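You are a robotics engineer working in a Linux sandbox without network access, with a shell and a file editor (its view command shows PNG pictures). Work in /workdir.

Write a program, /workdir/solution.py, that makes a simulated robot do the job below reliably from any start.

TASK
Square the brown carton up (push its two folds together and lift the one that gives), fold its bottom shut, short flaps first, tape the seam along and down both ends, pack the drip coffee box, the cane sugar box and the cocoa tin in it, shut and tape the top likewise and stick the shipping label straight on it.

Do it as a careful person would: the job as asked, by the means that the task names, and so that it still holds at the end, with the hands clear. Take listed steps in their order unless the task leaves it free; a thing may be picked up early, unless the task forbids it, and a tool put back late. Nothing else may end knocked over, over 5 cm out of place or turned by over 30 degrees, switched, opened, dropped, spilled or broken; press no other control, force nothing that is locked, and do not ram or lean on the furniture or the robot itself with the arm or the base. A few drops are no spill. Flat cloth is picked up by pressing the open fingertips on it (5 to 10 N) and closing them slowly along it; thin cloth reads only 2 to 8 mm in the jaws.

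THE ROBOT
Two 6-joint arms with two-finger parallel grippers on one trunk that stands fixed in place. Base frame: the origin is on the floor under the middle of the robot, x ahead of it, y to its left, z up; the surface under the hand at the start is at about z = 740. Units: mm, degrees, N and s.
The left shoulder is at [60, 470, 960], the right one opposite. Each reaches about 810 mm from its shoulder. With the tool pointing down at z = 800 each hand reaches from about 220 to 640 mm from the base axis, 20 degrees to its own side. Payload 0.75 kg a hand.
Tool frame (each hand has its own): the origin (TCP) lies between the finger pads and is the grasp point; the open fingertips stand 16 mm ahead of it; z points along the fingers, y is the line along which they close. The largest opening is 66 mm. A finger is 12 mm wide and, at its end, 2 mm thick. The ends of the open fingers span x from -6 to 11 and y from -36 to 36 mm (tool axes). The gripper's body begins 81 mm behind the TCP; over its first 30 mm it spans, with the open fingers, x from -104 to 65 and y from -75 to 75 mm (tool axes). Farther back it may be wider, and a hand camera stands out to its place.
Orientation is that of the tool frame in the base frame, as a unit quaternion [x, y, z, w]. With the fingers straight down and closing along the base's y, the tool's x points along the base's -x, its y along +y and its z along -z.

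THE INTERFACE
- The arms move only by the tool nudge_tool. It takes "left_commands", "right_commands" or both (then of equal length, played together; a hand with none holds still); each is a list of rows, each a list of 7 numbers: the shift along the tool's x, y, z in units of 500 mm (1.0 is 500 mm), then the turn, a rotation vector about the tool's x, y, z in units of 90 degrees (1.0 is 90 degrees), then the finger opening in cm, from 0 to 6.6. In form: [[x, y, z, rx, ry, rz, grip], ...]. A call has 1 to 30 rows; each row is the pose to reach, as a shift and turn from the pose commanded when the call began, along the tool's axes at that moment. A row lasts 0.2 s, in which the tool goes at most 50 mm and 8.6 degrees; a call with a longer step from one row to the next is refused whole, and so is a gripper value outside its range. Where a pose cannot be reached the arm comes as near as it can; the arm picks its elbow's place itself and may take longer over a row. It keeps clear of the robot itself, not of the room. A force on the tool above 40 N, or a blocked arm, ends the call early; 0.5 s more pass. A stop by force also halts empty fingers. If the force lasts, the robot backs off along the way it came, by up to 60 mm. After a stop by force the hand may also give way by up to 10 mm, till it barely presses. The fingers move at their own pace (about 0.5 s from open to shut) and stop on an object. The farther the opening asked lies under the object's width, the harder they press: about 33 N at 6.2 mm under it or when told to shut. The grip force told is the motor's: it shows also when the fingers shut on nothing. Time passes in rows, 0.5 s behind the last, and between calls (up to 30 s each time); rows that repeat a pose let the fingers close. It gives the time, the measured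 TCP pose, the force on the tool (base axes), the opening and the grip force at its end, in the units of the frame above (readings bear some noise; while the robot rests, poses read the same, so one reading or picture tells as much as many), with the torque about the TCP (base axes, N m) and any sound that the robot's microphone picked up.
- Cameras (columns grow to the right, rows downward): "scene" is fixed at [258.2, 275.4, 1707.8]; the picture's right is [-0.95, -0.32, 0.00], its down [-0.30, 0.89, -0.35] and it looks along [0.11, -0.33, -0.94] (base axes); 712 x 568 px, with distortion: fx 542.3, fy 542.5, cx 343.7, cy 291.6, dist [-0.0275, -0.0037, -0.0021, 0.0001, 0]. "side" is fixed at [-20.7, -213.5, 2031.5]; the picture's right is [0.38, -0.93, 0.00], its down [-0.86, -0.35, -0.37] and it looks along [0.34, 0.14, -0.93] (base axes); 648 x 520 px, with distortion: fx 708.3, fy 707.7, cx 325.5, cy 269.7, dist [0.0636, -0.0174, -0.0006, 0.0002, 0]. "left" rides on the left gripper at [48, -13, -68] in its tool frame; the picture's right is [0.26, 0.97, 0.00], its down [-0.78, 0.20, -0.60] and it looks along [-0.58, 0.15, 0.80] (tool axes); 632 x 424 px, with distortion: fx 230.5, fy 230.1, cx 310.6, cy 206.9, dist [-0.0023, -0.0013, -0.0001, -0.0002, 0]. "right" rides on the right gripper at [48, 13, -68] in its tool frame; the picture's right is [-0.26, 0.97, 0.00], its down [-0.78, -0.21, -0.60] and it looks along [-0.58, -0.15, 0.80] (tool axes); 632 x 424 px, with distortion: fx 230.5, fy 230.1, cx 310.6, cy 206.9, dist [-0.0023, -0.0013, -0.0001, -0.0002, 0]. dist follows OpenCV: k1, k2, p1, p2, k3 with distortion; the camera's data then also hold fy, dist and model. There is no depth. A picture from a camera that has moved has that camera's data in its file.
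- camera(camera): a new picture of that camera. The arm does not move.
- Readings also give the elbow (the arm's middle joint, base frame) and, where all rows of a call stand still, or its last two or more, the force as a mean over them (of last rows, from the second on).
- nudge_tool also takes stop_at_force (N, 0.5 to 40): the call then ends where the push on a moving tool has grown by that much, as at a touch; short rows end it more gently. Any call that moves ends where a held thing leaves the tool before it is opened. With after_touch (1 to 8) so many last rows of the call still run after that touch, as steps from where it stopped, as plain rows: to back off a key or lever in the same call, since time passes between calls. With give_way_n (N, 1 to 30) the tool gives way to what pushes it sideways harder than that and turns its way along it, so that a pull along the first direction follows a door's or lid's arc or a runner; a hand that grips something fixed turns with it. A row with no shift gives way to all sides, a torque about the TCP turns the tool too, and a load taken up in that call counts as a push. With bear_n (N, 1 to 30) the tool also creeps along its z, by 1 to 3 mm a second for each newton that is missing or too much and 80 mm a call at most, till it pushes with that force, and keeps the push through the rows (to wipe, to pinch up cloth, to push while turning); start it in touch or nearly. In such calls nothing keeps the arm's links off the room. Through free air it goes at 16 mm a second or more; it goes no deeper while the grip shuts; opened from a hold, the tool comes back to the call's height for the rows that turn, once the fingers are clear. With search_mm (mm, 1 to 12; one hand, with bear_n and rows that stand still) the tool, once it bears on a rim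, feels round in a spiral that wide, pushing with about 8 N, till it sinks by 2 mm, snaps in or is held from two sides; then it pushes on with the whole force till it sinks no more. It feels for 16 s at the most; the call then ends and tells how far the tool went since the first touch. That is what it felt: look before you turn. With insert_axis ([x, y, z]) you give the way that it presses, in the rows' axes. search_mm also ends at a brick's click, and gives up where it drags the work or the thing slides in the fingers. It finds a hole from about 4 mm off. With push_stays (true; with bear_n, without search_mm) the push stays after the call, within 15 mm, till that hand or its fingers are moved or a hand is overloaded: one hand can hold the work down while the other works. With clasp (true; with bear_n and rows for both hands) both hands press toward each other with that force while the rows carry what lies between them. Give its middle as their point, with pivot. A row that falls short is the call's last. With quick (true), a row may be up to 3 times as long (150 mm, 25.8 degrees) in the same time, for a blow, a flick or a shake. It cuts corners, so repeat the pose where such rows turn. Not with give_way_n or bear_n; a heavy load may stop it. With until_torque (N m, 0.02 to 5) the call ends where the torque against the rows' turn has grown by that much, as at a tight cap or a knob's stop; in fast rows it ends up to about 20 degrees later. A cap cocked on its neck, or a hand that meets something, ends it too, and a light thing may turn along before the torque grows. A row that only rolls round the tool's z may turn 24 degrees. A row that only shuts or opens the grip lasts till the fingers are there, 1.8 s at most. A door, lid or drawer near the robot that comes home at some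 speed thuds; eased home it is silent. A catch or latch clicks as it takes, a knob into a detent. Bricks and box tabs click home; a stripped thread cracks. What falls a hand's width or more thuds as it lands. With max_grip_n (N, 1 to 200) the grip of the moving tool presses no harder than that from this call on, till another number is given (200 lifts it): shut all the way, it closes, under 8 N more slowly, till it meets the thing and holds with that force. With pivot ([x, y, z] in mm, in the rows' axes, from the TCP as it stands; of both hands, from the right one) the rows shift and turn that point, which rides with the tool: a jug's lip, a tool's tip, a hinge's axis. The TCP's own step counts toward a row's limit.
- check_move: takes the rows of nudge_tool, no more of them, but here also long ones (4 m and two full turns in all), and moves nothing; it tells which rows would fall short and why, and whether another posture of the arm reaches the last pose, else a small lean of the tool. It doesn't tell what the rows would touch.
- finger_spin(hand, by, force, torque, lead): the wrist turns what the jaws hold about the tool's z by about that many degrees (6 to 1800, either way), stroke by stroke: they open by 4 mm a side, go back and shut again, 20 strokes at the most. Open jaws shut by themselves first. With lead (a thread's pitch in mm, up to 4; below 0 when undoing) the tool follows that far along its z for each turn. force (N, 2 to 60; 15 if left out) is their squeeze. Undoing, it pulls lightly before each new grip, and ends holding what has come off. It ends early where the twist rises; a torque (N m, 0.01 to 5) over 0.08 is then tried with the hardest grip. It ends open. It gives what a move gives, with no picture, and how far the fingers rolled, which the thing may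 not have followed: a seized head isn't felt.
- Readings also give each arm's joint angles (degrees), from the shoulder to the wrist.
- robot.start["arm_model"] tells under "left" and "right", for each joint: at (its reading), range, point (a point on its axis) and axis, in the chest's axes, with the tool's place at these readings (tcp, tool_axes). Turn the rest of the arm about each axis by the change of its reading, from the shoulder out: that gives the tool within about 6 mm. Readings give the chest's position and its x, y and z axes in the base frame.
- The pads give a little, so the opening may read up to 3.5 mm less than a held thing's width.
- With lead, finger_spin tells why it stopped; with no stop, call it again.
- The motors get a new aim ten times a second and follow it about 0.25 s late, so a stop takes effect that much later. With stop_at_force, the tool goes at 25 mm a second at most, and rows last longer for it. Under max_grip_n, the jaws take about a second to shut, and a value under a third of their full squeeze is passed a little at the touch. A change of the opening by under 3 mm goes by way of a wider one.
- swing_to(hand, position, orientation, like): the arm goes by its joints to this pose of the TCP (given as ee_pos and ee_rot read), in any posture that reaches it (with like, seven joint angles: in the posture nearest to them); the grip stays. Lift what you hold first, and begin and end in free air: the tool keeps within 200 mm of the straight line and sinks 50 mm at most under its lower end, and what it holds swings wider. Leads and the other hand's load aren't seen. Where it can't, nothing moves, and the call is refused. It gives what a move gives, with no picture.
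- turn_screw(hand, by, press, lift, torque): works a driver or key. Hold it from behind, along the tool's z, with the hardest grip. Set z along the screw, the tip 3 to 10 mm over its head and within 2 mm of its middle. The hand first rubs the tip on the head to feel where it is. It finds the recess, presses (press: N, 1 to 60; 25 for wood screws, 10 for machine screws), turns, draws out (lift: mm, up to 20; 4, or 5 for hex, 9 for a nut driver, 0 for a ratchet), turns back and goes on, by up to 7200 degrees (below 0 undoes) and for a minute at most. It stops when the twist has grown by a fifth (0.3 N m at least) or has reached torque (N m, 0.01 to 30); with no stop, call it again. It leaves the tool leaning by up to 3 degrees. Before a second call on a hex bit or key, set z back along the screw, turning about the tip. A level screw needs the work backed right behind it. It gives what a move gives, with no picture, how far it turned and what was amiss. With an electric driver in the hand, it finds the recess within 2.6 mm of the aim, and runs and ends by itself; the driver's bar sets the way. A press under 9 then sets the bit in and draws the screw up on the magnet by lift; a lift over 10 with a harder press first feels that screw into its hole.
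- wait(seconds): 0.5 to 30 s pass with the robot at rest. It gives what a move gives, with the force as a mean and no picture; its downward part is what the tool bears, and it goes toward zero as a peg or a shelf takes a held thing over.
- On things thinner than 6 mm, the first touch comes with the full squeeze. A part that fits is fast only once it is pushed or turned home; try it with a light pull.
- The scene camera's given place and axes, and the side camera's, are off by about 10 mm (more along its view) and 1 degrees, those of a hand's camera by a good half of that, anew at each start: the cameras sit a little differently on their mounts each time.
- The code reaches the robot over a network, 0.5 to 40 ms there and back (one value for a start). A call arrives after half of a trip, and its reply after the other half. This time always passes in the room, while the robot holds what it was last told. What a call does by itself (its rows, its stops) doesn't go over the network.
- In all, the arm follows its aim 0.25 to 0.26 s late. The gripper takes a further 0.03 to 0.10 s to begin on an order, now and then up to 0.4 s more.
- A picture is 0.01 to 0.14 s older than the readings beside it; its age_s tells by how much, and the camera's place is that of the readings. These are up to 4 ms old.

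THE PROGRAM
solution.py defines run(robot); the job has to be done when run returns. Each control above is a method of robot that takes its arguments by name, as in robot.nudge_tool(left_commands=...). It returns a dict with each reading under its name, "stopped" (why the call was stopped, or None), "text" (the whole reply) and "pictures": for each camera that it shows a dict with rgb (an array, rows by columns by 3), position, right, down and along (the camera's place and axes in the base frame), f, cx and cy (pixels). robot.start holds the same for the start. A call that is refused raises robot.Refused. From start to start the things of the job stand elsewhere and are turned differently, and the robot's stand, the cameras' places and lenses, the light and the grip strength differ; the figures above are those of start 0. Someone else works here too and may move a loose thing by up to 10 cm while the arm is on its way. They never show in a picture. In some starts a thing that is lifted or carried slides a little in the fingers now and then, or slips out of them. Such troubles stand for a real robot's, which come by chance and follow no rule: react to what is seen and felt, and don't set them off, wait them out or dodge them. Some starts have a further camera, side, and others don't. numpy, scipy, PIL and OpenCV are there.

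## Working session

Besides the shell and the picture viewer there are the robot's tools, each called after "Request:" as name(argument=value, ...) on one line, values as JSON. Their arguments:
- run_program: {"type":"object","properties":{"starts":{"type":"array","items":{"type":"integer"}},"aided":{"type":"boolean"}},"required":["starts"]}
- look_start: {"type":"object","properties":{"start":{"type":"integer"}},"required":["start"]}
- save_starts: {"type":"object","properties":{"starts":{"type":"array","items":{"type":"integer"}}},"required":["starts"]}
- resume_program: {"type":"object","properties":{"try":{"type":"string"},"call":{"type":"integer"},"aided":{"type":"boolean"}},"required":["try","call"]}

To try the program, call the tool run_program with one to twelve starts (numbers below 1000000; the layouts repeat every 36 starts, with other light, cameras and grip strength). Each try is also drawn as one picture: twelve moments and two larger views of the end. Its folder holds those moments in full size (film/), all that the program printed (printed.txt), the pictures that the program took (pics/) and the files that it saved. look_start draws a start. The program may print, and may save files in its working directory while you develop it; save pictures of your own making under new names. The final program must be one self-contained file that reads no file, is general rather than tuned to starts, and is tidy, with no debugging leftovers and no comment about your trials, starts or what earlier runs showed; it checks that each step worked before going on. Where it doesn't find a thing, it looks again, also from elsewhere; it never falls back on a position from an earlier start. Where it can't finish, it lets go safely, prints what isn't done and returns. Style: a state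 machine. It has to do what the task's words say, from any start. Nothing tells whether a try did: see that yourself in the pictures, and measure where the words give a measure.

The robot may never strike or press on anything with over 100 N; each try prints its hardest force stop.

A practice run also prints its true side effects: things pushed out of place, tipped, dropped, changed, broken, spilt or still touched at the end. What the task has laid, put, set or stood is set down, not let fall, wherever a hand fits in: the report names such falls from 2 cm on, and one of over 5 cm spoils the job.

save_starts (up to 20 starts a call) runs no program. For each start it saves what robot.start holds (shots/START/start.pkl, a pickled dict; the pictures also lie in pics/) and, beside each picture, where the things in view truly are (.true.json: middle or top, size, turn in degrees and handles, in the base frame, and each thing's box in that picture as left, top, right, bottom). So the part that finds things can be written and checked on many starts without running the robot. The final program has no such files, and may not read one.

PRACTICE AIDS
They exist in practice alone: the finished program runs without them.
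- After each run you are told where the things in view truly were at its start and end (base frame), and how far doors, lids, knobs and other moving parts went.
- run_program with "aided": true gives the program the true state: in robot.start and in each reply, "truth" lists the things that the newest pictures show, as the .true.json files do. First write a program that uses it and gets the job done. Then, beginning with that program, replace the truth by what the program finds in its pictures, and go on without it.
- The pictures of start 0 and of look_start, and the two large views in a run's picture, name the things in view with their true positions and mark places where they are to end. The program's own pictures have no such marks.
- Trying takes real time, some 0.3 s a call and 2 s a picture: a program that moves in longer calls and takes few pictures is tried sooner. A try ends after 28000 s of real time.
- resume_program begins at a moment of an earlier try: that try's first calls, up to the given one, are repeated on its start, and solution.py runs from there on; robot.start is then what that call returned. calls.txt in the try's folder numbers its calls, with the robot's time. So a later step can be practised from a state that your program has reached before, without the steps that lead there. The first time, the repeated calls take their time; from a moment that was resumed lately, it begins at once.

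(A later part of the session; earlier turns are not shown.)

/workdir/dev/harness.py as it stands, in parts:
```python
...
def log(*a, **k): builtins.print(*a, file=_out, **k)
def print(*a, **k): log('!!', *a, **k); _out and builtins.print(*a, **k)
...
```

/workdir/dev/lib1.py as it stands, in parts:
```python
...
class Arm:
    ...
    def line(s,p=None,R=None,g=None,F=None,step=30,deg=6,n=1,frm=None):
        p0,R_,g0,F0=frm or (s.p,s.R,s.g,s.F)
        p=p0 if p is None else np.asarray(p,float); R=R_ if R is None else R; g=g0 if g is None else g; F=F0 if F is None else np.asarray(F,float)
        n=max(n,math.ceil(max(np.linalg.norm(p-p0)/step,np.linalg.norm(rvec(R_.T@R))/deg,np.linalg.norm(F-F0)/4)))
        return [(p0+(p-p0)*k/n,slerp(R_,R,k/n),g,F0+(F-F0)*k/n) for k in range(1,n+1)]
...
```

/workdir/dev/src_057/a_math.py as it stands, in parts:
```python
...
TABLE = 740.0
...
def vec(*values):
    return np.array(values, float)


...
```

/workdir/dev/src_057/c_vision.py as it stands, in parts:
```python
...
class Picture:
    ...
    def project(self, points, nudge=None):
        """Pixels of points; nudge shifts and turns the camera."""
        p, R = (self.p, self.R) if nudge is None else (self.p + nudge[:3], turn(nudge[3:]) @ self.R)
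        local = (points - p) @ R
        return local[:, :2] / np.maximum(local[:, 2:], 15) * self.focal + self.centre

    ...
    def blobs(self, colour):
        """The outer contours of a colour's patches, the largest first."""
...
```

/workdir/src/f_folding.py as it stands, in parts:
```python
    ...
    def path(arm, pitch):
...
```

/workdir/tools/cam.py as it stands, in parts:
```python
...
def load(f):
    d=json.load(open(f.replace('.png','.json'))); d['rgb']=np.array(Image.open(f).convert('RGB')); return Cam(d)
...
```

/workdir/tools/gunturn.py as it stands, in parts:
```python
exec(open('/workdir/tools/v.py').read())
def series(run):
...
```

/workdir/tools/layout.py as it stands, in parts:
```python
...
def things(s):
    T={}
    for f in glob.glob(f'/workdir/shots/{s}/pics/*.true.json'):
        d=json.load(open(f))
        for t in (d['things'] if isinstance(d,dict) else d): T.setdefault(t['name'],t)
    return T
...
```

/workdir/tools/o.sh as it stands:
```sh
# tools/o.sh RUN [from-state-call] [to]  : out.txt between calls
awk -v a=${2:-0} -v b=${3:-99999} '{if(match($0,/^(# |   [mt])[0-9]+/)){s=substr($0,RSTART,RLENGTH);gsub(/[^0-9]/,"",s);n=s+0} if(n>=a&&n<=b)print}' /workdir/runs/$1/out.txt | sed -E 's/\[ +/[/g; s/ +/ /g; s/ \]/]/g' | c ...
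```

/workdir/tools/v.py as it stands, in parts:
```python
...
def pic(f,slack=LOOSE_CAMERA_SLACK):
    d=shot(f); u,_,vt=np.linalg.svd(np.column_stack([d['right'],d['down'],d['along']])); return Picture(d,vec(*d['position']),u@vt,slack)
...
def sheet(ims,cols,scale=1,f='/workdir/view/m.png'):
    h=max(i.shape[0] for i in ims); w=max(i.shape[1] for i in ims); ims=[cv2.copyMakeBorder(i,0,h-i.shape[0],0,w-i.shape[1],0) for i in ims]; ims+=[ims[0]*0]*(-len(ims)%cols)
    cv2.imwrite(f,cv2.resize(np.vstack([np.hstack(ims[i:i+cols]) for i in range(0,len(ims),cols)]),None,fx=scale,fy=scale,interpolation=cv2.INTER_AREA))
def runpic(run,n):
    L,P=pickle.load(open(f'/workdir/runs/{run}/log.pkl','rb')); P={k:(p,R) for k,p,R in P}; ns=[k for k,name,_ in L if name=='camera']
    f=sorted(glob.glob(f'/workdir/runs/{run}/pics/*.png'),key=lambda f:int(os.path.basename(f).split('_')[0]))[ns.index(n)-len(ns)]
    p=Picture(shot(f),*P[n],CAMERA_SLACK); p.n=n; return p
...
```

View /workdir/view/m.png

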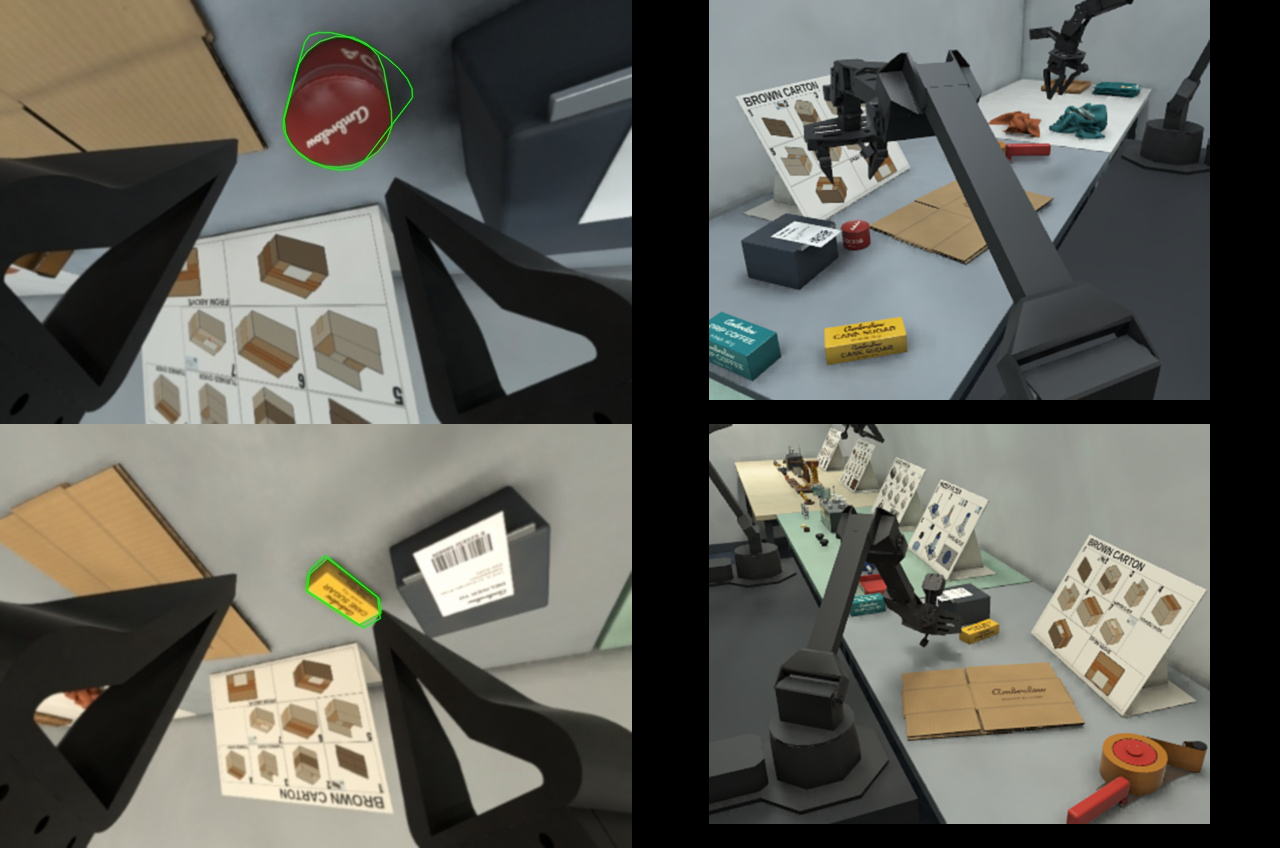

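```bash
cd /workdir && cat tools/dry.py; cat dev/dry_settings.py; cat dev/why.py; python3 - <<'E'
import sys; sys.path.insert(0,'/workdir/tools')
from layout import things
for s in range(36):
    T=things(s)
    print(s,' | '.join(f"{n.split()[1][:3]} {T[n]['centre'][0]:.0f},{T[n]['centre'][1]:.0f},{T[n]['yaw']:.0f}" for n in ('drip coffee box','cane sugar box','cocoa tin','label feeder') if n in T))
E
```

```text
"""Kinematic dry run of the whole job on the saved layouts: python3 tools/dry.py [-v] layouts..."""
import sys, glob, pickle, random
for f in sorted(glob.glob('/workdir/src/*.py')): exec(compile(open(f).read(), f, 'exec'))
sys.path.insert(0, '/workdir/tools'); from layout import things
np.set_printoptions(precision=0, suppress=True, linewidth=170)
V = '-v' in sys.argv
class Refused(Exception): pass
def dry(s):
    T = things(s % 36); rnd = random.Random(s); W = {}; out = []; worst = {}
    w = T['brown carton inside']; f = Frame(*w['top'][:2], w['yaw']); W['flat'] = vec(*f.at(75, 44)[:2], w['yaw'])
    for n, g in GOODS.items(): t = T[n]; W[g.colour] = vec(*t['centre'][:2], t['yaw'])
    t = T['shipping label']; W['white'] = vec(*t['centre'][:2], wrap(t['yaw'] + 90, 180))
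    t = T.get('red tape gun')
    W['gun'] = vec(*Frame(*t['centre'][:2], t['yaw']).at(141.5 - 230.5, 33.2 - 50.5)[:2], t['yaw']) if t else vec(*Frame(rnd.uniform(390, 535), rnd.uniform(-600, -470), h := rnd.uniform(-10, 33)).at(-89, -17)[:2], h)
    class R: start = pickle.load(open(f'/workdir/shots/{s % 36}/start.pkl', 'rb'))
    R.Refused = Refused; job = Job(R); H = job.hands; G = globals(); H.calls = H.rows = 0
    def note(key, v):
        k = (str(job.state) + ('' if job.scene.on_flaps else '2'), key); worst[k] = min(worst.get(k, 1e9), v)
    def check(arm):
        q = arm.aim(arm.q, arm.goal.push); m = np.minimum(q - LOWEST, HIGHEST - q); note(arm.name[0] + 'J%d' % (m.argmin() + 1), m.min() - 3)
        note(arm.name[0] + 'reach', arm.spare_reach(arm.pose_at(q)) - 3); pts = arm.goal.outline(); note(arm.name[0] + 'table', pts[:-4, 2].min() - TABLE - 4)
        note(arm.name[0] + 'trunk', TRUNK.clearance(pts) - 5); note('hands', np.linalg.norm(H.left.goal.outline()[:, None] - H.right.goal.outline(), axis=2).min() - 25)
        note(arm.name[0] + 'D', 60 - norm(arm.pose_at(q).p - arm.goal.p)); note(arm.name[0] + 'sing', abs(q[4]) - 3)
        for n, b in H.blocks.items():
            if n not in ('carton', *H.touch): note(arm.name[0] + '-' + n.split()[-2 if ' box' in n else -1], b.clearance(pts) - 5)
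    def play(todo):
        H.calls += math.ceil(len(todo) / 25); H.rows += len(todo)
        for goals in todo:
            for a, g in goals.items(): q = a.q; a.order = a.advance(g); note(a.name[0] + 'jump', 20 - abs(a.q - q).max())
            for a in goals: check(a)
        return []
    def swing(arm, q):
        H.calls += 1; q0 = arm.q; H.touch = ()
        for t in np.linspace(0, 1, 12):
            arm.q = q0 + (q - q0) * t; arm.goal = arm.pose_at(arm.q, arm.goal.grip); pts = arm.goal.outline()
            for n, b in {**H.blocks, 'trunk': TRUNK}.items(): note(arm.name[0] + 'swing-' + n.split()[-1], b.clearance(pts) - 3)
            note('swing-hands', np.linalg.norm(H.left.goal.outline()[:, None] - H.right.goal.outline(), axis=2).min() - 90)
    H.touch = (); H.play, H.swing, H.wait = play, swing, lambda t: None
    H.where = lambda a: a.goal
    H.tip = lambda a: (p := a.goal.p + a.goal.R @ a.tip) * LEVEL + max(p[2], TABLE) * Z
    H.gap = lambda a: a.goal.grip or (21 if a is H.right else getattr(H, 'width', 0))
    old_enter = H.enter
    def enter(arm, paths, touching=('carton',)):
        p = H.plan(arm, paths, touching); note(arm.name[0] + 'room', p.room)
        if V: out.append(f'   {job.state} {arm.name} room {p.room:.0f} opt {[k for k, x in enumerate(paths) if x is p.path]} {p.q}')
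        r = old_enter(arm, paths, touching); H.touch = touching; return r
    H.enter = enter
    job.eyes.snap = lambda arm: type('P', (), dict(slack=CAMERA_SLACK, n=0)); job.eyes.calibrate = lambda flat: Sighting(FLAT_CARTON, flat, 1, None); job.eyes.overview = lambda *a: None; job.scene.glance = lambda: None; G['measure_grip'] = lambda *a: np.zeros(4)
    G0 = globals(); G0['tape_contrast'] = lambda *a: np.ones(15); job.scene.in_carton = lambda name: (job.eyes.look(H.left, job.scene.creases.origin, 270, VIEWS[3]) or out.append('   no view'), True)[1]
    job.eyes.bare[:] = job.eyes.cells[:, 0] > 250
    def find(shape, expected, pictures, *a):
        key = 'x' if shape.colour in ('white', 'light') and a[0] == 70 else 'flat' if shape is FLAT_CARTON else 'gun' if shape is LYING_GUN else shape.colour
        return Sighting(shape, W.get(key, expected).astype(float).copy(), 1, None)
    G['find'] = find; G['fit'] = lambda shape, guess, *a: Sighting(shape, guess, 1, [None])
    def hook(name, before):
        old = getattr(job, name); setattr(job, name, lambda *a, **k: before(old, *a, **k))
    def carry(old, name, ways, target, *a):
        H.width = 2 * job.scene.goods[name].half[1]; r = old(name, ways, target, *a); d = target(); W[GOODS[name].colour] = vec(*d.origin[:2], d.heading)
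        if V: out.append(f'   carried {name} to {W[GOODS[name].colour]}')
        H.carried = getattr(H, 'carried', 0) + 1
        if H.carried > 12: raise RuntimeError('endless carrying')
        return r
    hook('carry', carry)
    def slide_(hands, arm, name, start, end, *a): SLIDE(hands, arm, name, start, end, *a); W['flat' if name == 'carton' else GOODS[name].colour] = vec(*end.origin[:2], end.heading); name == 'carton' or out.append(f'   pulled {name} {start.origin} {end.origin}')
    G['slide'] = slide_
    def edge(s, axis, sense, keys, expected): s.go(*[k for k in keys if k[1 - axis] < expected + 32])
    TapeRun.roll_to_edge = edge; OLDGO = GO
    TapeRun.go = lambda s, *k, **kw: (GO(s, *k, **kw), setattr(s, 'heard_at', s.key[0]), ['snap'] * (k[-1][2] == 54))[2]
    G['print'] = lambda *a: out.append('   !! ' + ' '.join(map(str, a)))
    for name, stub in STUBS.items():
        if hasattr(job, name): setattr(job, name, stub)
    job.run(); del G['print']
    bad = [f'{st}:{k}={v:.0f}' for (st, k), v in worst.items() if v < -0.5 and not any(x in f'{st}:{k}' for x in IGNORE)]
    return f'{s} flat {job.flat_place} bot {job.bottom_place} pack {job.pack_place} carried {getattr(H, "carried", 0) - 3} calls {H.calls} rows {H.rows}\n   ' + ' '.join(bad) + ''.join('\n' + o for o in out)
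SLIDE, GO = slide, TapeRun.go; STUBS = {}; IGNORE = []
exec(open('/workdir/dev/dry_settings.py').read())
if __name__ == '__main__':
    from multiprocessing import Pool
    ss = [int(a) for a in sys.argv[1:] if a[0] != '-'] or range(36)
    with Pool(maxtasksperchild=1) as p:
        for r in p.imap(dry, ss): print(r)
SETBACKS=4; IGNORE=["tape:r-gun","tape2:r-gun","sing","hold:swing-hands","hold2:swing-hands","pack2:swing-hands","tape2:rtrunk","check_flaps:swing-hands","check_flaps2:swing-hands","splay2:hands"]
# appended to dry settings: explains the room of each option when the best is poor
_plan = Hands.plan
def plan(s, arm, paths, touching=('carton',)):
    p = _plan(s, arm, paths, touching)
    if p.room < WHY and not getattr(s, 'told', 0) > 1:
        s.told = getattr(s, 'told', 0) + 1; import builtins; blocks = {n: b for n, b in s.blocks.items() if n not in touching}
        for k, path in enumerate(paths[:12]):
            poses = [(0, path[0])] + [(i + 1, a.blend(b, j / n)) for i, (a, b) in enumerate(itertools.pairwise(path)) for n in [math.ceil(a.steps_to(b.pushing(a.push), 40, 8))] for j in range(1, n + 1)]
            for q in arm.postures(path[0]):
                w = {}
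                def note(key, v, i):
                    if v < w.get(key, (5, 0))[0]: w[key] = (round(v), i)
                for i, pose in poses:
                    note('reach', arm.spare_reach(pose) / 2, i)
                    if arm.spare_reach(pose) < 2: break
                    new = arm.posture_near(pose, q); m = np.minimum(new - LOWEST, HIGHEST - new) - 3; note('J%d' % (m.argmin() + 1), m.min(), i); note('jump', 45 - abs(new - q).max(), i); q = new
                    pts = pose.outline(); note('table', (pts[:-4, 2].min() - TABLE - 2) / 2, i)
                    for n, b in {**blocks, 'trunk': TRUNK}.items(): note(n, b.clearance(pts) / 2, i)
                builtins.print(arm.name, k, len(path), w)
    return p
Hands.plan = plan
0 cof 382,290,-33 | sug 322,65,114 | tin 432,86,63 | fee 541,265,-101
1 cof 377,73,-2 | sug 350,178,51 | tin 530,62,-170 | fee 500,233,-78
2 cof 336,79,-176 | sug 337,180,-135 | tin 437,17,91 | fee 575,53,-88
3 cof 526,113,-25 | sug 487,302,104 | tin 353,168,-48 | fee 640,282,-106
4 cof 334,14,-90 | sug 325,164,-2 | tin 437,-28,2 | fee 501,146,-116
5 cof 415,275,12 | sug 421,144,179 | tin 583,-57,-129 | fee 592,188,-78
6 cof 334,21,70 | sug 476,-62,169 | tin 331,163,91 | fee 492,147,-87
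7 cof 345,76,-62 | sug 451,177,109 | tin 465,59,-104 | fee 581,176,-88
8 cof 390,93,10 | sug 467,304,-113 | tin 494,102,-179
9 cof 390,138,-171 | sug 378,299,-139 | tin 576,54,-75 | fee 617,177,-84
10 cof 361,79,-128 | sug 393,242,-6 | tin 495,87,-26 | fee 564,208,-90
11 cof 416,12,-29 | sug 358,115,9 | tin 550,-42,172 | fee 564,108,-90
12 cof 317,152,-160 | sug 403,263,-139 | tin 599,94,92 | fee 564,258,-90
13 cof 555,0,-6 | sug 426,87,-82 | tin 295,224,-106 | fee 620,177,-84
14 cof 377,-43,-59 | sug 390,131,124 | tin 580,-39,51
15 cof 366,59,2 | sug 340,168,32 | tin 469,174,54 | fee 608,127,-125
16 cof 323,15,-70 | sug 351,242,-77 | tin 464,45,93
17 cof 327,72,-5 | sug 379,243,175 | tin 442,165,-7 | fee 581,127,-111
18 cof 349,1,-75 | sug 357,162,33 | tin 447,-31,-6 | fee 494,92,-90
19 cof 567,156,-101 | sug 353,207,-64 | tin 455,178,60 | fee 556,302,-80
20 cof 345,-44,-131 | sug 410,250,124 | tin 525,32,34 | fee 612,175,-118
21 cof 390,65,-169 | sug 319,227,66 | tin 460,199,177 | fee 601,239,-103
22 cof 413,121,-94 | sug 408,286,96 | tin 523,109,-174 | fee 625,248,-121
23 cof 320,110,-61 | sug 426,206,107 | tin 571,60,-90
24 cof 256,26,-162 | sug 390,54,-16 | tin 311,159,67 | fee 469,172,-84
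25 cof 352,211,163 | sug 469,259,62 | tin 591,87,-147 | fee 614,208,-90
26 cof 306,79,-83 | sug 337,245,47 | tin 520,18,157 | fee 506,200,-87
27 cof 479,223,-63 | sug 335,78,-113 | tin 438,91,79 | fee 584,65,-91
28 cof 403,221,-173 | sug 573,12,-164 | tin 415,-46,32 | fee 585,151,-86
29 cof 471,125,168 | sug 492,-19,-98 | tin 330,12,-91
30 cof 370,121,-117 | sug 538,265,-11 | tin 501,72,-26 | fee 663,134,-81
31 cof 329,159,-39 | sug 558,140,-21 | tin 362,325,-133 | fee 582,274,-93
32 cof 345,38,99 | sug 342,154,-18 | tin 511,39,-71
33 cof 315,28,-17 | sug 357,259,-45 | tin 499,38,142 | fee 584,191,-63
34 cof 331,40,148 | sug 355,294,-35 | tin 340,163,-36 | fee 587,95,-117
35 cof 326,68,-10 | sug 408,183,107 | tin 555,-44,37 | fee 572,161,-86
```

```bash
cd /workdir && W=150 tools/o.sh 058_start11 85 125 | grep -v " find " | head -40; sed -n '105,116p' runs/058_start11/calls.txt | cut -c1-330; W=130 tools/o.sh 058_start6 45 100 | grep -v " find " | head -40
```

```text
 m87 l [549 -36 814] e[0 0 0] F[-5 6 2] g66 
 = cocoa tin [548.3 -33.] err [-1.7 9.] 0
 m90 l [547 -35 789] e[-1 -2 -1] F[2 -2 2] g66 
 m91 l [548 -34 765] e[-1 -1 -1] F[-4 5 3] g66 
 m92 l [549 -34 766] e[0 -1 0] F[-4 4 2] g53 
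 m93 l [319 410 869] e[-1 0 -2] F[2 -2 -2] g53 
 m94 l [319 412 850] e[-1 2 -1] F[0 -2 1] g53 
 m95 l [321 413 768] e[1 3 2] F[-1 1 6] g53 
 m96 l [321 412 767] e[1 2 1] F[0 2 2] g64 
 m97 l [319 413 869] e[-1 3 -2] F[-1 -1 -3] g64 
 REFUSED 111 it found no way there; nothing moved
 REFUSED 113 it found no way there; nothing moved
 REFUSED 115 it found no way there; nothing moved
!! clear_table: it found no way there; nothing moved
# 118 clear_table t=159 real=271
# 118 lay_out t=159 real=271
 = flat [435.1 -267.4 -89.5] err [2.1 4.6 0.5]
 enter 121 right room 14 option [0] [28 18 106 1 45 -3]
 m123 r [434 -268 762] e[-1 -1 0] F[1 1 0] g66 
 m124 r [365 -143 763] e[0 2 1] F[1 0 -3] g66 
 m125 r [364 -144 840] e[-1 1 0] F[1 0 -4] g66 
 = flat [371.6 -146.1 -79.6] err [1.3 4.7 0.3]
105 146.6 s swing_to
106 147.7 s wait
107 147.7 s camera
108 147.9 s camera
109 148.2 s camera
110 150.9 s swing_to
111 152.7 s swing_to
112 154.0 s swing_to
113 156.4 s swing_to
114 157.8 s swing_to
115 159.2 s swing_to
116 160.5 s swing_to
# 58 clear_table t=67 real=121
 enter 58 left room 14 option [0] [48 6 115 0 41 0]
 m60 l [329 167 814] e[-3 0 0] F[-2 3 0] g66 
 = cocoa tin [332.3 165.9] err [1.3 2.9] -0
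 m63 l [330 165 790] e[-2 -1 0] F[1 -1 2] g66 
 m64 l [330 166 766] e[-2 0 0] F[0 0 3] g66 
 m65 l [331 165 765] e[-1 0 -1] F[2 -2 7] g53 
 m66 l [320 293 870] e[0 3 -1] F[3 -2 -1] g53 
 m67 l [319 291 850] e[-1 1 -1] F[-4 2 -1] g53 
 m68 l [319 291 765] e[-1 1 -1] F[1 0 1] g53 
 m69 l [320 292 765] e[0 2 -1] F[1 0 2] g64 
 m70 l [320 290 871] e[0 0 0] F[4 -1 -1] g64 
 = cocoa tin [322.1 294.] err [2.1 5.] 0
# 72 clear_table t=90 real=158
 enter 72 left room 13 option [1] [53 30 78 16 63 -63]
 m75 l [334 25 817] e[-1 1 1] F[-4 6 0] g64 
 = drip coffee box [334.2 23.2] err [0.2 2.2] -0
 m78 l [334 24 792] e[0 1 0] F[0 0 1] g64 
 m79 l [334 23 769] e[0 0 1] F[1 -1 2] g64 
 m80 l [334 23 768] e[-1 0 0] F[1 0 5] g51 
 m81 l [459 292 872] e[-1 2 -1] F[-4 2 -1] g51 
 m82 l [459 291 852] e[-1 1 -1] F[-5 2 0] g51 
 m83 l [459 291 767] e[-1 1 -1] F[1 -1 2] g51 
 m84 l [459 293 766] e[-1 3 -2] F[0 0 1] g62 
 m85 l [460 289 874] e[0 -1 1] F[4 -2 -1] g66 
 = drip coffee box [458.7 293.9] err [1.7 3.9] -1
# 87 clear_table t=116 real=201
 enter 87 left room 2 option [12] [58 45 65 -40 33 55]
 m89 l [476 -64 805] e[-1 0 1] F[-5 8 1] g66 
 = cane sugar box [479.7 -56.5] err [3.7 5.5] -1
 m92 l [479 -57 791] e[-1 0 -1] F[1 -2 3] g66 
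 m93 l [479 -55 766] e[-1 1 -2] F[-4 5 1] g66 
 m94 l [480 -55 767] e[1 1 -1] F[-5 7 2] g42 
 m95 l [480 -57 767] e[1 0 -1] F[-1 1 1] g65 
!! clear_table: the good is not in the fingers
 m96 l [468 -49 880] e[0 1 2] F[0 1 -2] g65 
# 99 clear_table t=134 real=226
 enter 99 left room 5 option [12] [58 43 66 -39 33 54]
```

```bash
cd /workdir && W=150 tools/o.sh 058_start11 97 118 | head -30;  W=150 tools/o.sh 058_start11 400 430 | head -40; W=130 tools/o.sh 058_start6 43 105 | grep  "yellow"; python3 - <<'E'
import pickle
L,P=pickle.load(open('/workdir/runs/058_start11/log.pkl','rb'))
for k,n,r in L:
    if 98<=k<=118 or 158<=k<=162 or 410<=k<=420: print(k,n,r.get('left_joint angles'),r.get('left_ee_pos'))
E
cat tools/b.sh; ls dev
```

```text
 m97 l [319 413 869] e[-1 3 -2] F[-1 -1 -3] g64 
 find [99] red q 0.00 [320. 410. 0.] 0.0s
 find [99] red q 0.00 [320. 410. 0.] 0.0s
 find [103] red q 0.00 [320. 410. 0.] 0.0s
 find [103] red q 0.00 [320. 410. 0.] 0.0s
 find [107] red q 0.00 [320. 410. 0.] 0.0s
 find [107] red q 0.00 [320. 410. 0.] 0.0s
 find [108] red q 0.21 [428.3 394.3 0.4] 0.1s
 find [108] red q 0.34 [447.9 373.8 89.8] 0.2s
 find [109] red q 0.00 [320. 410. 0.] 0.0s
 find [109] red q 0.00 [320. 410. 0.] 0.0s
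 REFUSED 111 it found no way there; nothing moved
 REFUSED 113 it found no way there; nothing moved
 REFUSED 115 it found no way there; nothing moved
!! clear_table: it found no way there; nothing moved
# 118 clear_table t=159 real=271
# 118 lay_out t=159 real=271
 find [121] card q 0.99 [435.1 -267.4 -89.5] 0.1s
 = flat [435.1 -267.4 -89.5] err [2.1 4.6 0.5]
 enter 121 right room 14 option [0] [28 18 106 1 45 -3]
 m401 l [320 411 815] e[0 1 1] F[-3 1 1] g66 ftf=-25 ltf=-27
 find [403] red q 0.38 [319.8 412. 0.2] 0.1s
 find [403] red q 0.08 [315.2 413.4 24.1] 0.0s
 m404 l [319 411 883] e[-1 1 -3] F[2 -1 -1] g66 ftf=-25 ltf=-27
 find [407] red q 0.00 [320. 410. 0.] 0.0s
 find [407] red q 0.00 [320. 410. 0.] 0.0s
 find [411] red q 0.00 [320. 410. 0.] 0.0s
 find [411] red q 0.00 [320. 410. 0.] 0.0s
 find [412] red q 0.21 [430.9 395. -0.4] 0.1s
 find [412] red q 0.34 [448.2 374.3 89.7] 0.2s
 find [413] red q 0.00 [320. 410. 0.] 0.0s
 find [413] red q 0.00 [320. 410. 0.] 0.0s
 REFUSED 415 it found no way there; nothing moved
 REFUSED 417 it found no way there; nothing moved
 REFUSED 419 it found no way there; nothing moved
!! pack: it found no way there; nothing moved
# 421 check_packing t=646 real=1077
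 = in carton cocoa tin False [-374. 222. 760.] yaw 75
 find [434] red q 0.00 [320. 410. 0.] 0.0s
 find [434] red q 0.00 [320. 410. 0.] 0.0s
 find [438] red q 0.00 [320. 410. 0.] 0.0s
 find [438] red q 0.00 [320. 410. 0.] 0.0s
 find [439] red q 0.20 [430.5 394.8 -0.4] 0.1s
 find [439] red q 0.36 [464.4 376.7 -89.2] 0.2s
 find [440] red q 0.00 [320. 410. 0.] 0.0s
 find [440] red q 0.00 [320. 410. 0.] 0.0s
 REFUSED 442 it found no way there; nothing moved
 REFUSED 444 it found no way there; nothing moved
 REFUSED 446 it found no way there; nothing moved
!! check_packing: it found no way there; nothing moved
 find [46] yellow q 0.61 [472.3 -58.6 -10.4] 0.1s
 find [46] yellow q 0.58 [464.8 -51.5 -7.8] 0.1s
 find [49] yellow q 0.61 [474. -60.1 -10.5] 0.1s
 find [49] yellow q 0.55 [465.9 -54.8 1.1] 0.1s
 find [52] yellow q 0.97 [476.6 -63.7 -11.7] 0.0s
 find [52] yellow q 0.90 [477.8 -61.5 -11.4] 0.0s
 find [91] yellow q 0.78 [479.6 -59.3 -11.6] 0.2s
 find [91] yellow q 0.85 [479.7 -56.5 -11.6] 0.2s
 find [103] yellow q 0.34 [501.8 -25.7 60.8] 0.2s
 find [103] yellow q 0.95 [489.6 -58.2 -30.9] 0.0s
98 wait [30.2, -22.3, 0.0, 166.0, 74.2, -24.9, -49.7] [311.9, 417.5, 885.5]
99 camera None None
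100 swing_to [25.0, -11.7, 0.0, 87.4, 38.4, 15.2, -24.5] [486.2, 235.4, 1347.5]
101 swing_to [14.5, -44.7, 0.0, 150.2, 1.5, 54.9, 1.3] [240.2, 418.5, 946.8]
102 wait [14.5, -44.7, 0.0, 150.3, 1.5, 54.9, 1.3] [239.9, 418.7, 946.4]
103 camera None None
104 swing_to [25.2, -11.7, 0.0, 87.5, 20.5, 60.4, -57.2] [417.4, 234.9, 1205.9]
105 swing_to [-55.8, -36.2, 0.0, 158.6, 39.9, 66.1, -115.5] [223.0, 501.3, 914.8]
106 wait [-55.8, -36.2, 0.0, 158.6, 39.9, 66.1, -115.6] [222.9, 501.1, 914.7]
107 camera None None
108 camera None None
109 camera None None
110 swing_to [25.1, -11.6, 0.0, 87.5, 10.7, 75.8, 14.3] [391.8, 274.9, 1167.0]
112 swing_to [78.6, -25.3, 0.0, 122.1, -3.7, 80.6, 79.1] [118.3, 244.8, 1021.9]
114 swing_to [105.6, -32.0, 0.0, 139.5, -11.2, 82.9, 111.9] [58.8, 322.2, 963.1]
116 swing_to [25.1, -11.7, 0.0, 87.4, -4.7, 65.7, 55.7] [439.9, 308.3, 1184.1]
117 swing_to [5.1, -24.5, 0.0, 99.4, 2.2, 48.7, -0.8] [443.5, 430.1, 1225.7]
118 swing_to [4.9, -24.6, 0.0, 99.4, 2.4, 48.7, -1.0] [443.5, 430.5, 1225.6]
158 camera None None
159 swing_to [25.0, -11.6, 0.0, 87.5, 1.4, 82.3, 1.1] [387.2, 312.2, 1153.8]
161 swing_to [25.0, -11.7, 0.0, 87.6, -1.0, 21.1, -22.9] [501.7, 265.6, 1314.7]
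162 swing_to [25.0, -11.7, 0.0, 87.5, -3.6, -39.8, -46.7] [424.5, 290.8, 1500.3]
410 wait [-55.7, -36.2, 0.0, 158.6, 39.9, 66.1, -115.6] [222.7, 500.9, 914.7]
411 camera None None
412 camera None None
413 camera None None
414 swing_to [25.3, -11.6, 0.0, 87.3, 10.5, 75.9, 14.7] [391.4, 274.5, 1167.1]
416 swing_to [78.8, -25.4, 0.0, 122.3, -3.8, 80.4, 79.0] [118.3, 244.8, 1021.5]
418 swing_to [105.4, -32.1, 0.0, 139.4, -11.0, 83.0, 111.4] [58.6, 322.3, 963.4]
420 swing_to [24.8, -11.8, 0.0, 87.5, -4.1, 65.5, 55.2] [440.2, 308.6, 1184.3]
# tools/b.sh ['python settings']  -> solution.py with the harness;  tools/b.sh final -> without
cd /workdir; if [ "$1" = final ]; then cat src/*.py > solution.py; else (cat src/*.py dev/harness.py; echo "$1") > solution.py; fi; python3 -m py_compile solution.py
dry_settings.py
e1.py
e10.py
e11.py
e12.py
e13.py
e14.py
e15.py
e16.py
e17.py
e18.py
e19.py
e2.py
e20.py
e21.py
e22.py
e3.py
e4.py
e5.py
e6.py
e7.py
e8.py
e9.py
harness.py
lib0.py
lib1.py
plan.py
s1.py
s2.py
s3.py
s4.py
s5.py
s6.py
s7.py
src_055
src_057
t.py
why.py
x1.py
```

```bash
cd /workdir && python3 -c "
exec(open('tools/v.py').read())
ims=[cv2.imread(f'runs/058_start11/see_{n:04d}.jpg') for n in (99,103,107,108)]+[cv2.imread('runs/058_start6/see_0091.jpg'),cv2.imread('runs/058_start11/see_0403.jpg')]
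sheet(ims,3,.8)
for n in (99,103,107,403):
    p=runpic('058_start11',n); px=p.project(vec(320,410,775)[None])[0].astype(int); print(n,px,p.rgb[px[1],px[0]],p.hue[px[1],px[0]],p.strength[px[1],px[0]],p.grey,[cv2.contourArea(b) for b in p.blobs('red')][:4])
"
```

```text
99 [358 -48] [197.  204.9 199. ] -155.94975 0.008814476 189.17456 [21568.0]
103 [309 123] [186.7  99.4  88.1] -4.797725 0.6699312 199.0209 [9501.5]
107 [310 124] [244.  196.6 181.8] -10.527071 0.25045398 176.21259 [9784.0]
403 [329 108] [113.4  57.2  49.8] -5.412138 0.72303236 175.72137 [30553.5]
```

View /workdir/view/m.png

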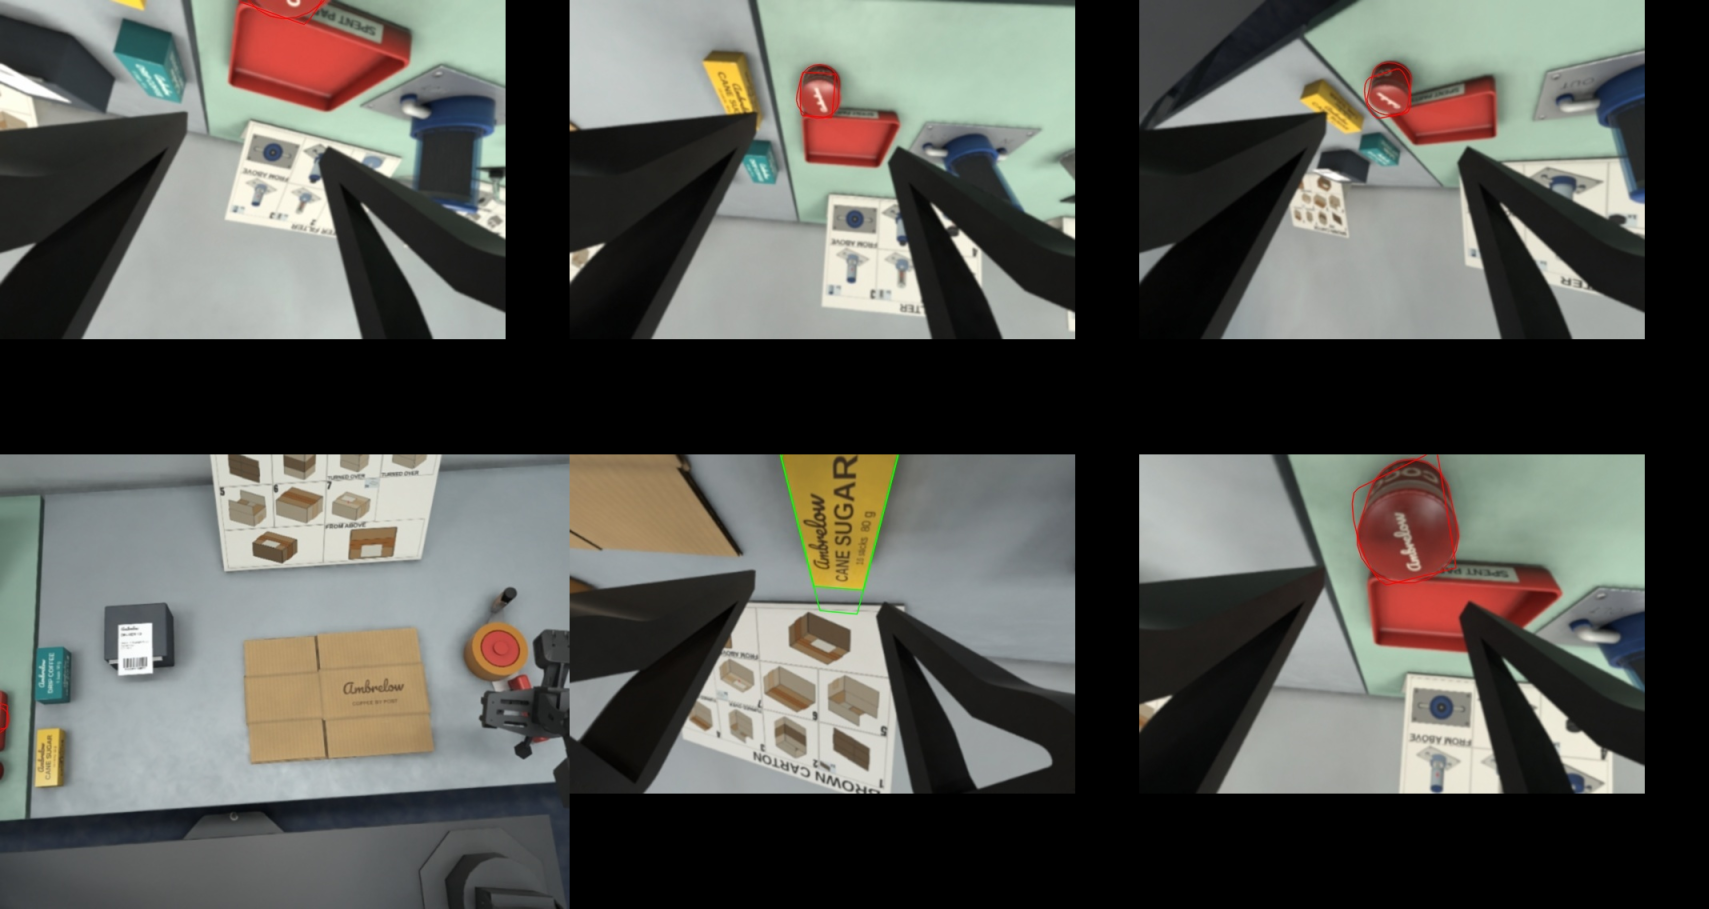

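```bash
cd /workdir && cat > /tmp/edge.py <<'E'
exec(open('/workdir/tools/v.py').read())
ims=[]
xs=np.arange(800,150,-4.); ys=np.arange(600,-50,-4.)
G=np.array([(x,y,TABLE) for x in xs for y in ys])
for s in range(36):
    out=np.zeros((len(xs),len(ys),3),'u1')
    for cam in ('left','scene','side'):
        fs=glob.glob(f'/workdir/shots/{s}/pics/*_{cam}.png')
        if not fs: continue
        p=pic(fs[0]); px=p.project(G).astype('f4').reshape(len(xs),len(ys),2)
        im=cv2.remap(np.clip(p.rgb-4,0,255).astype('u1'),px[...,0],px[...,1],cv2.INTER_LINEAR)[...,::-1]
        m=im.max(2)>np.maximum(out.max(2),0)*(1.0) ; m&=(out.max(2)<70)
        out[m]=im[m]
    out=cv2.resize(out,None,fx=1.5,fy=1.5)
    for y in (400,300,200): cv2.line(out,(int((600-y)/4*1.5),0),(int((600-y)/4*1.5),8),(0,0,255))
    cv2.line(out,(int(200/4*1.5),0),(int(200/4*1.5),300),(0,0,255))
    cv2.putText(out,str(s),(200,230),0,.6,(0,255,255),2)
    ims.append(out)
sheet(ims,6,1)
E
python3 /tmp/edge.py
```

```text
(no output)
```

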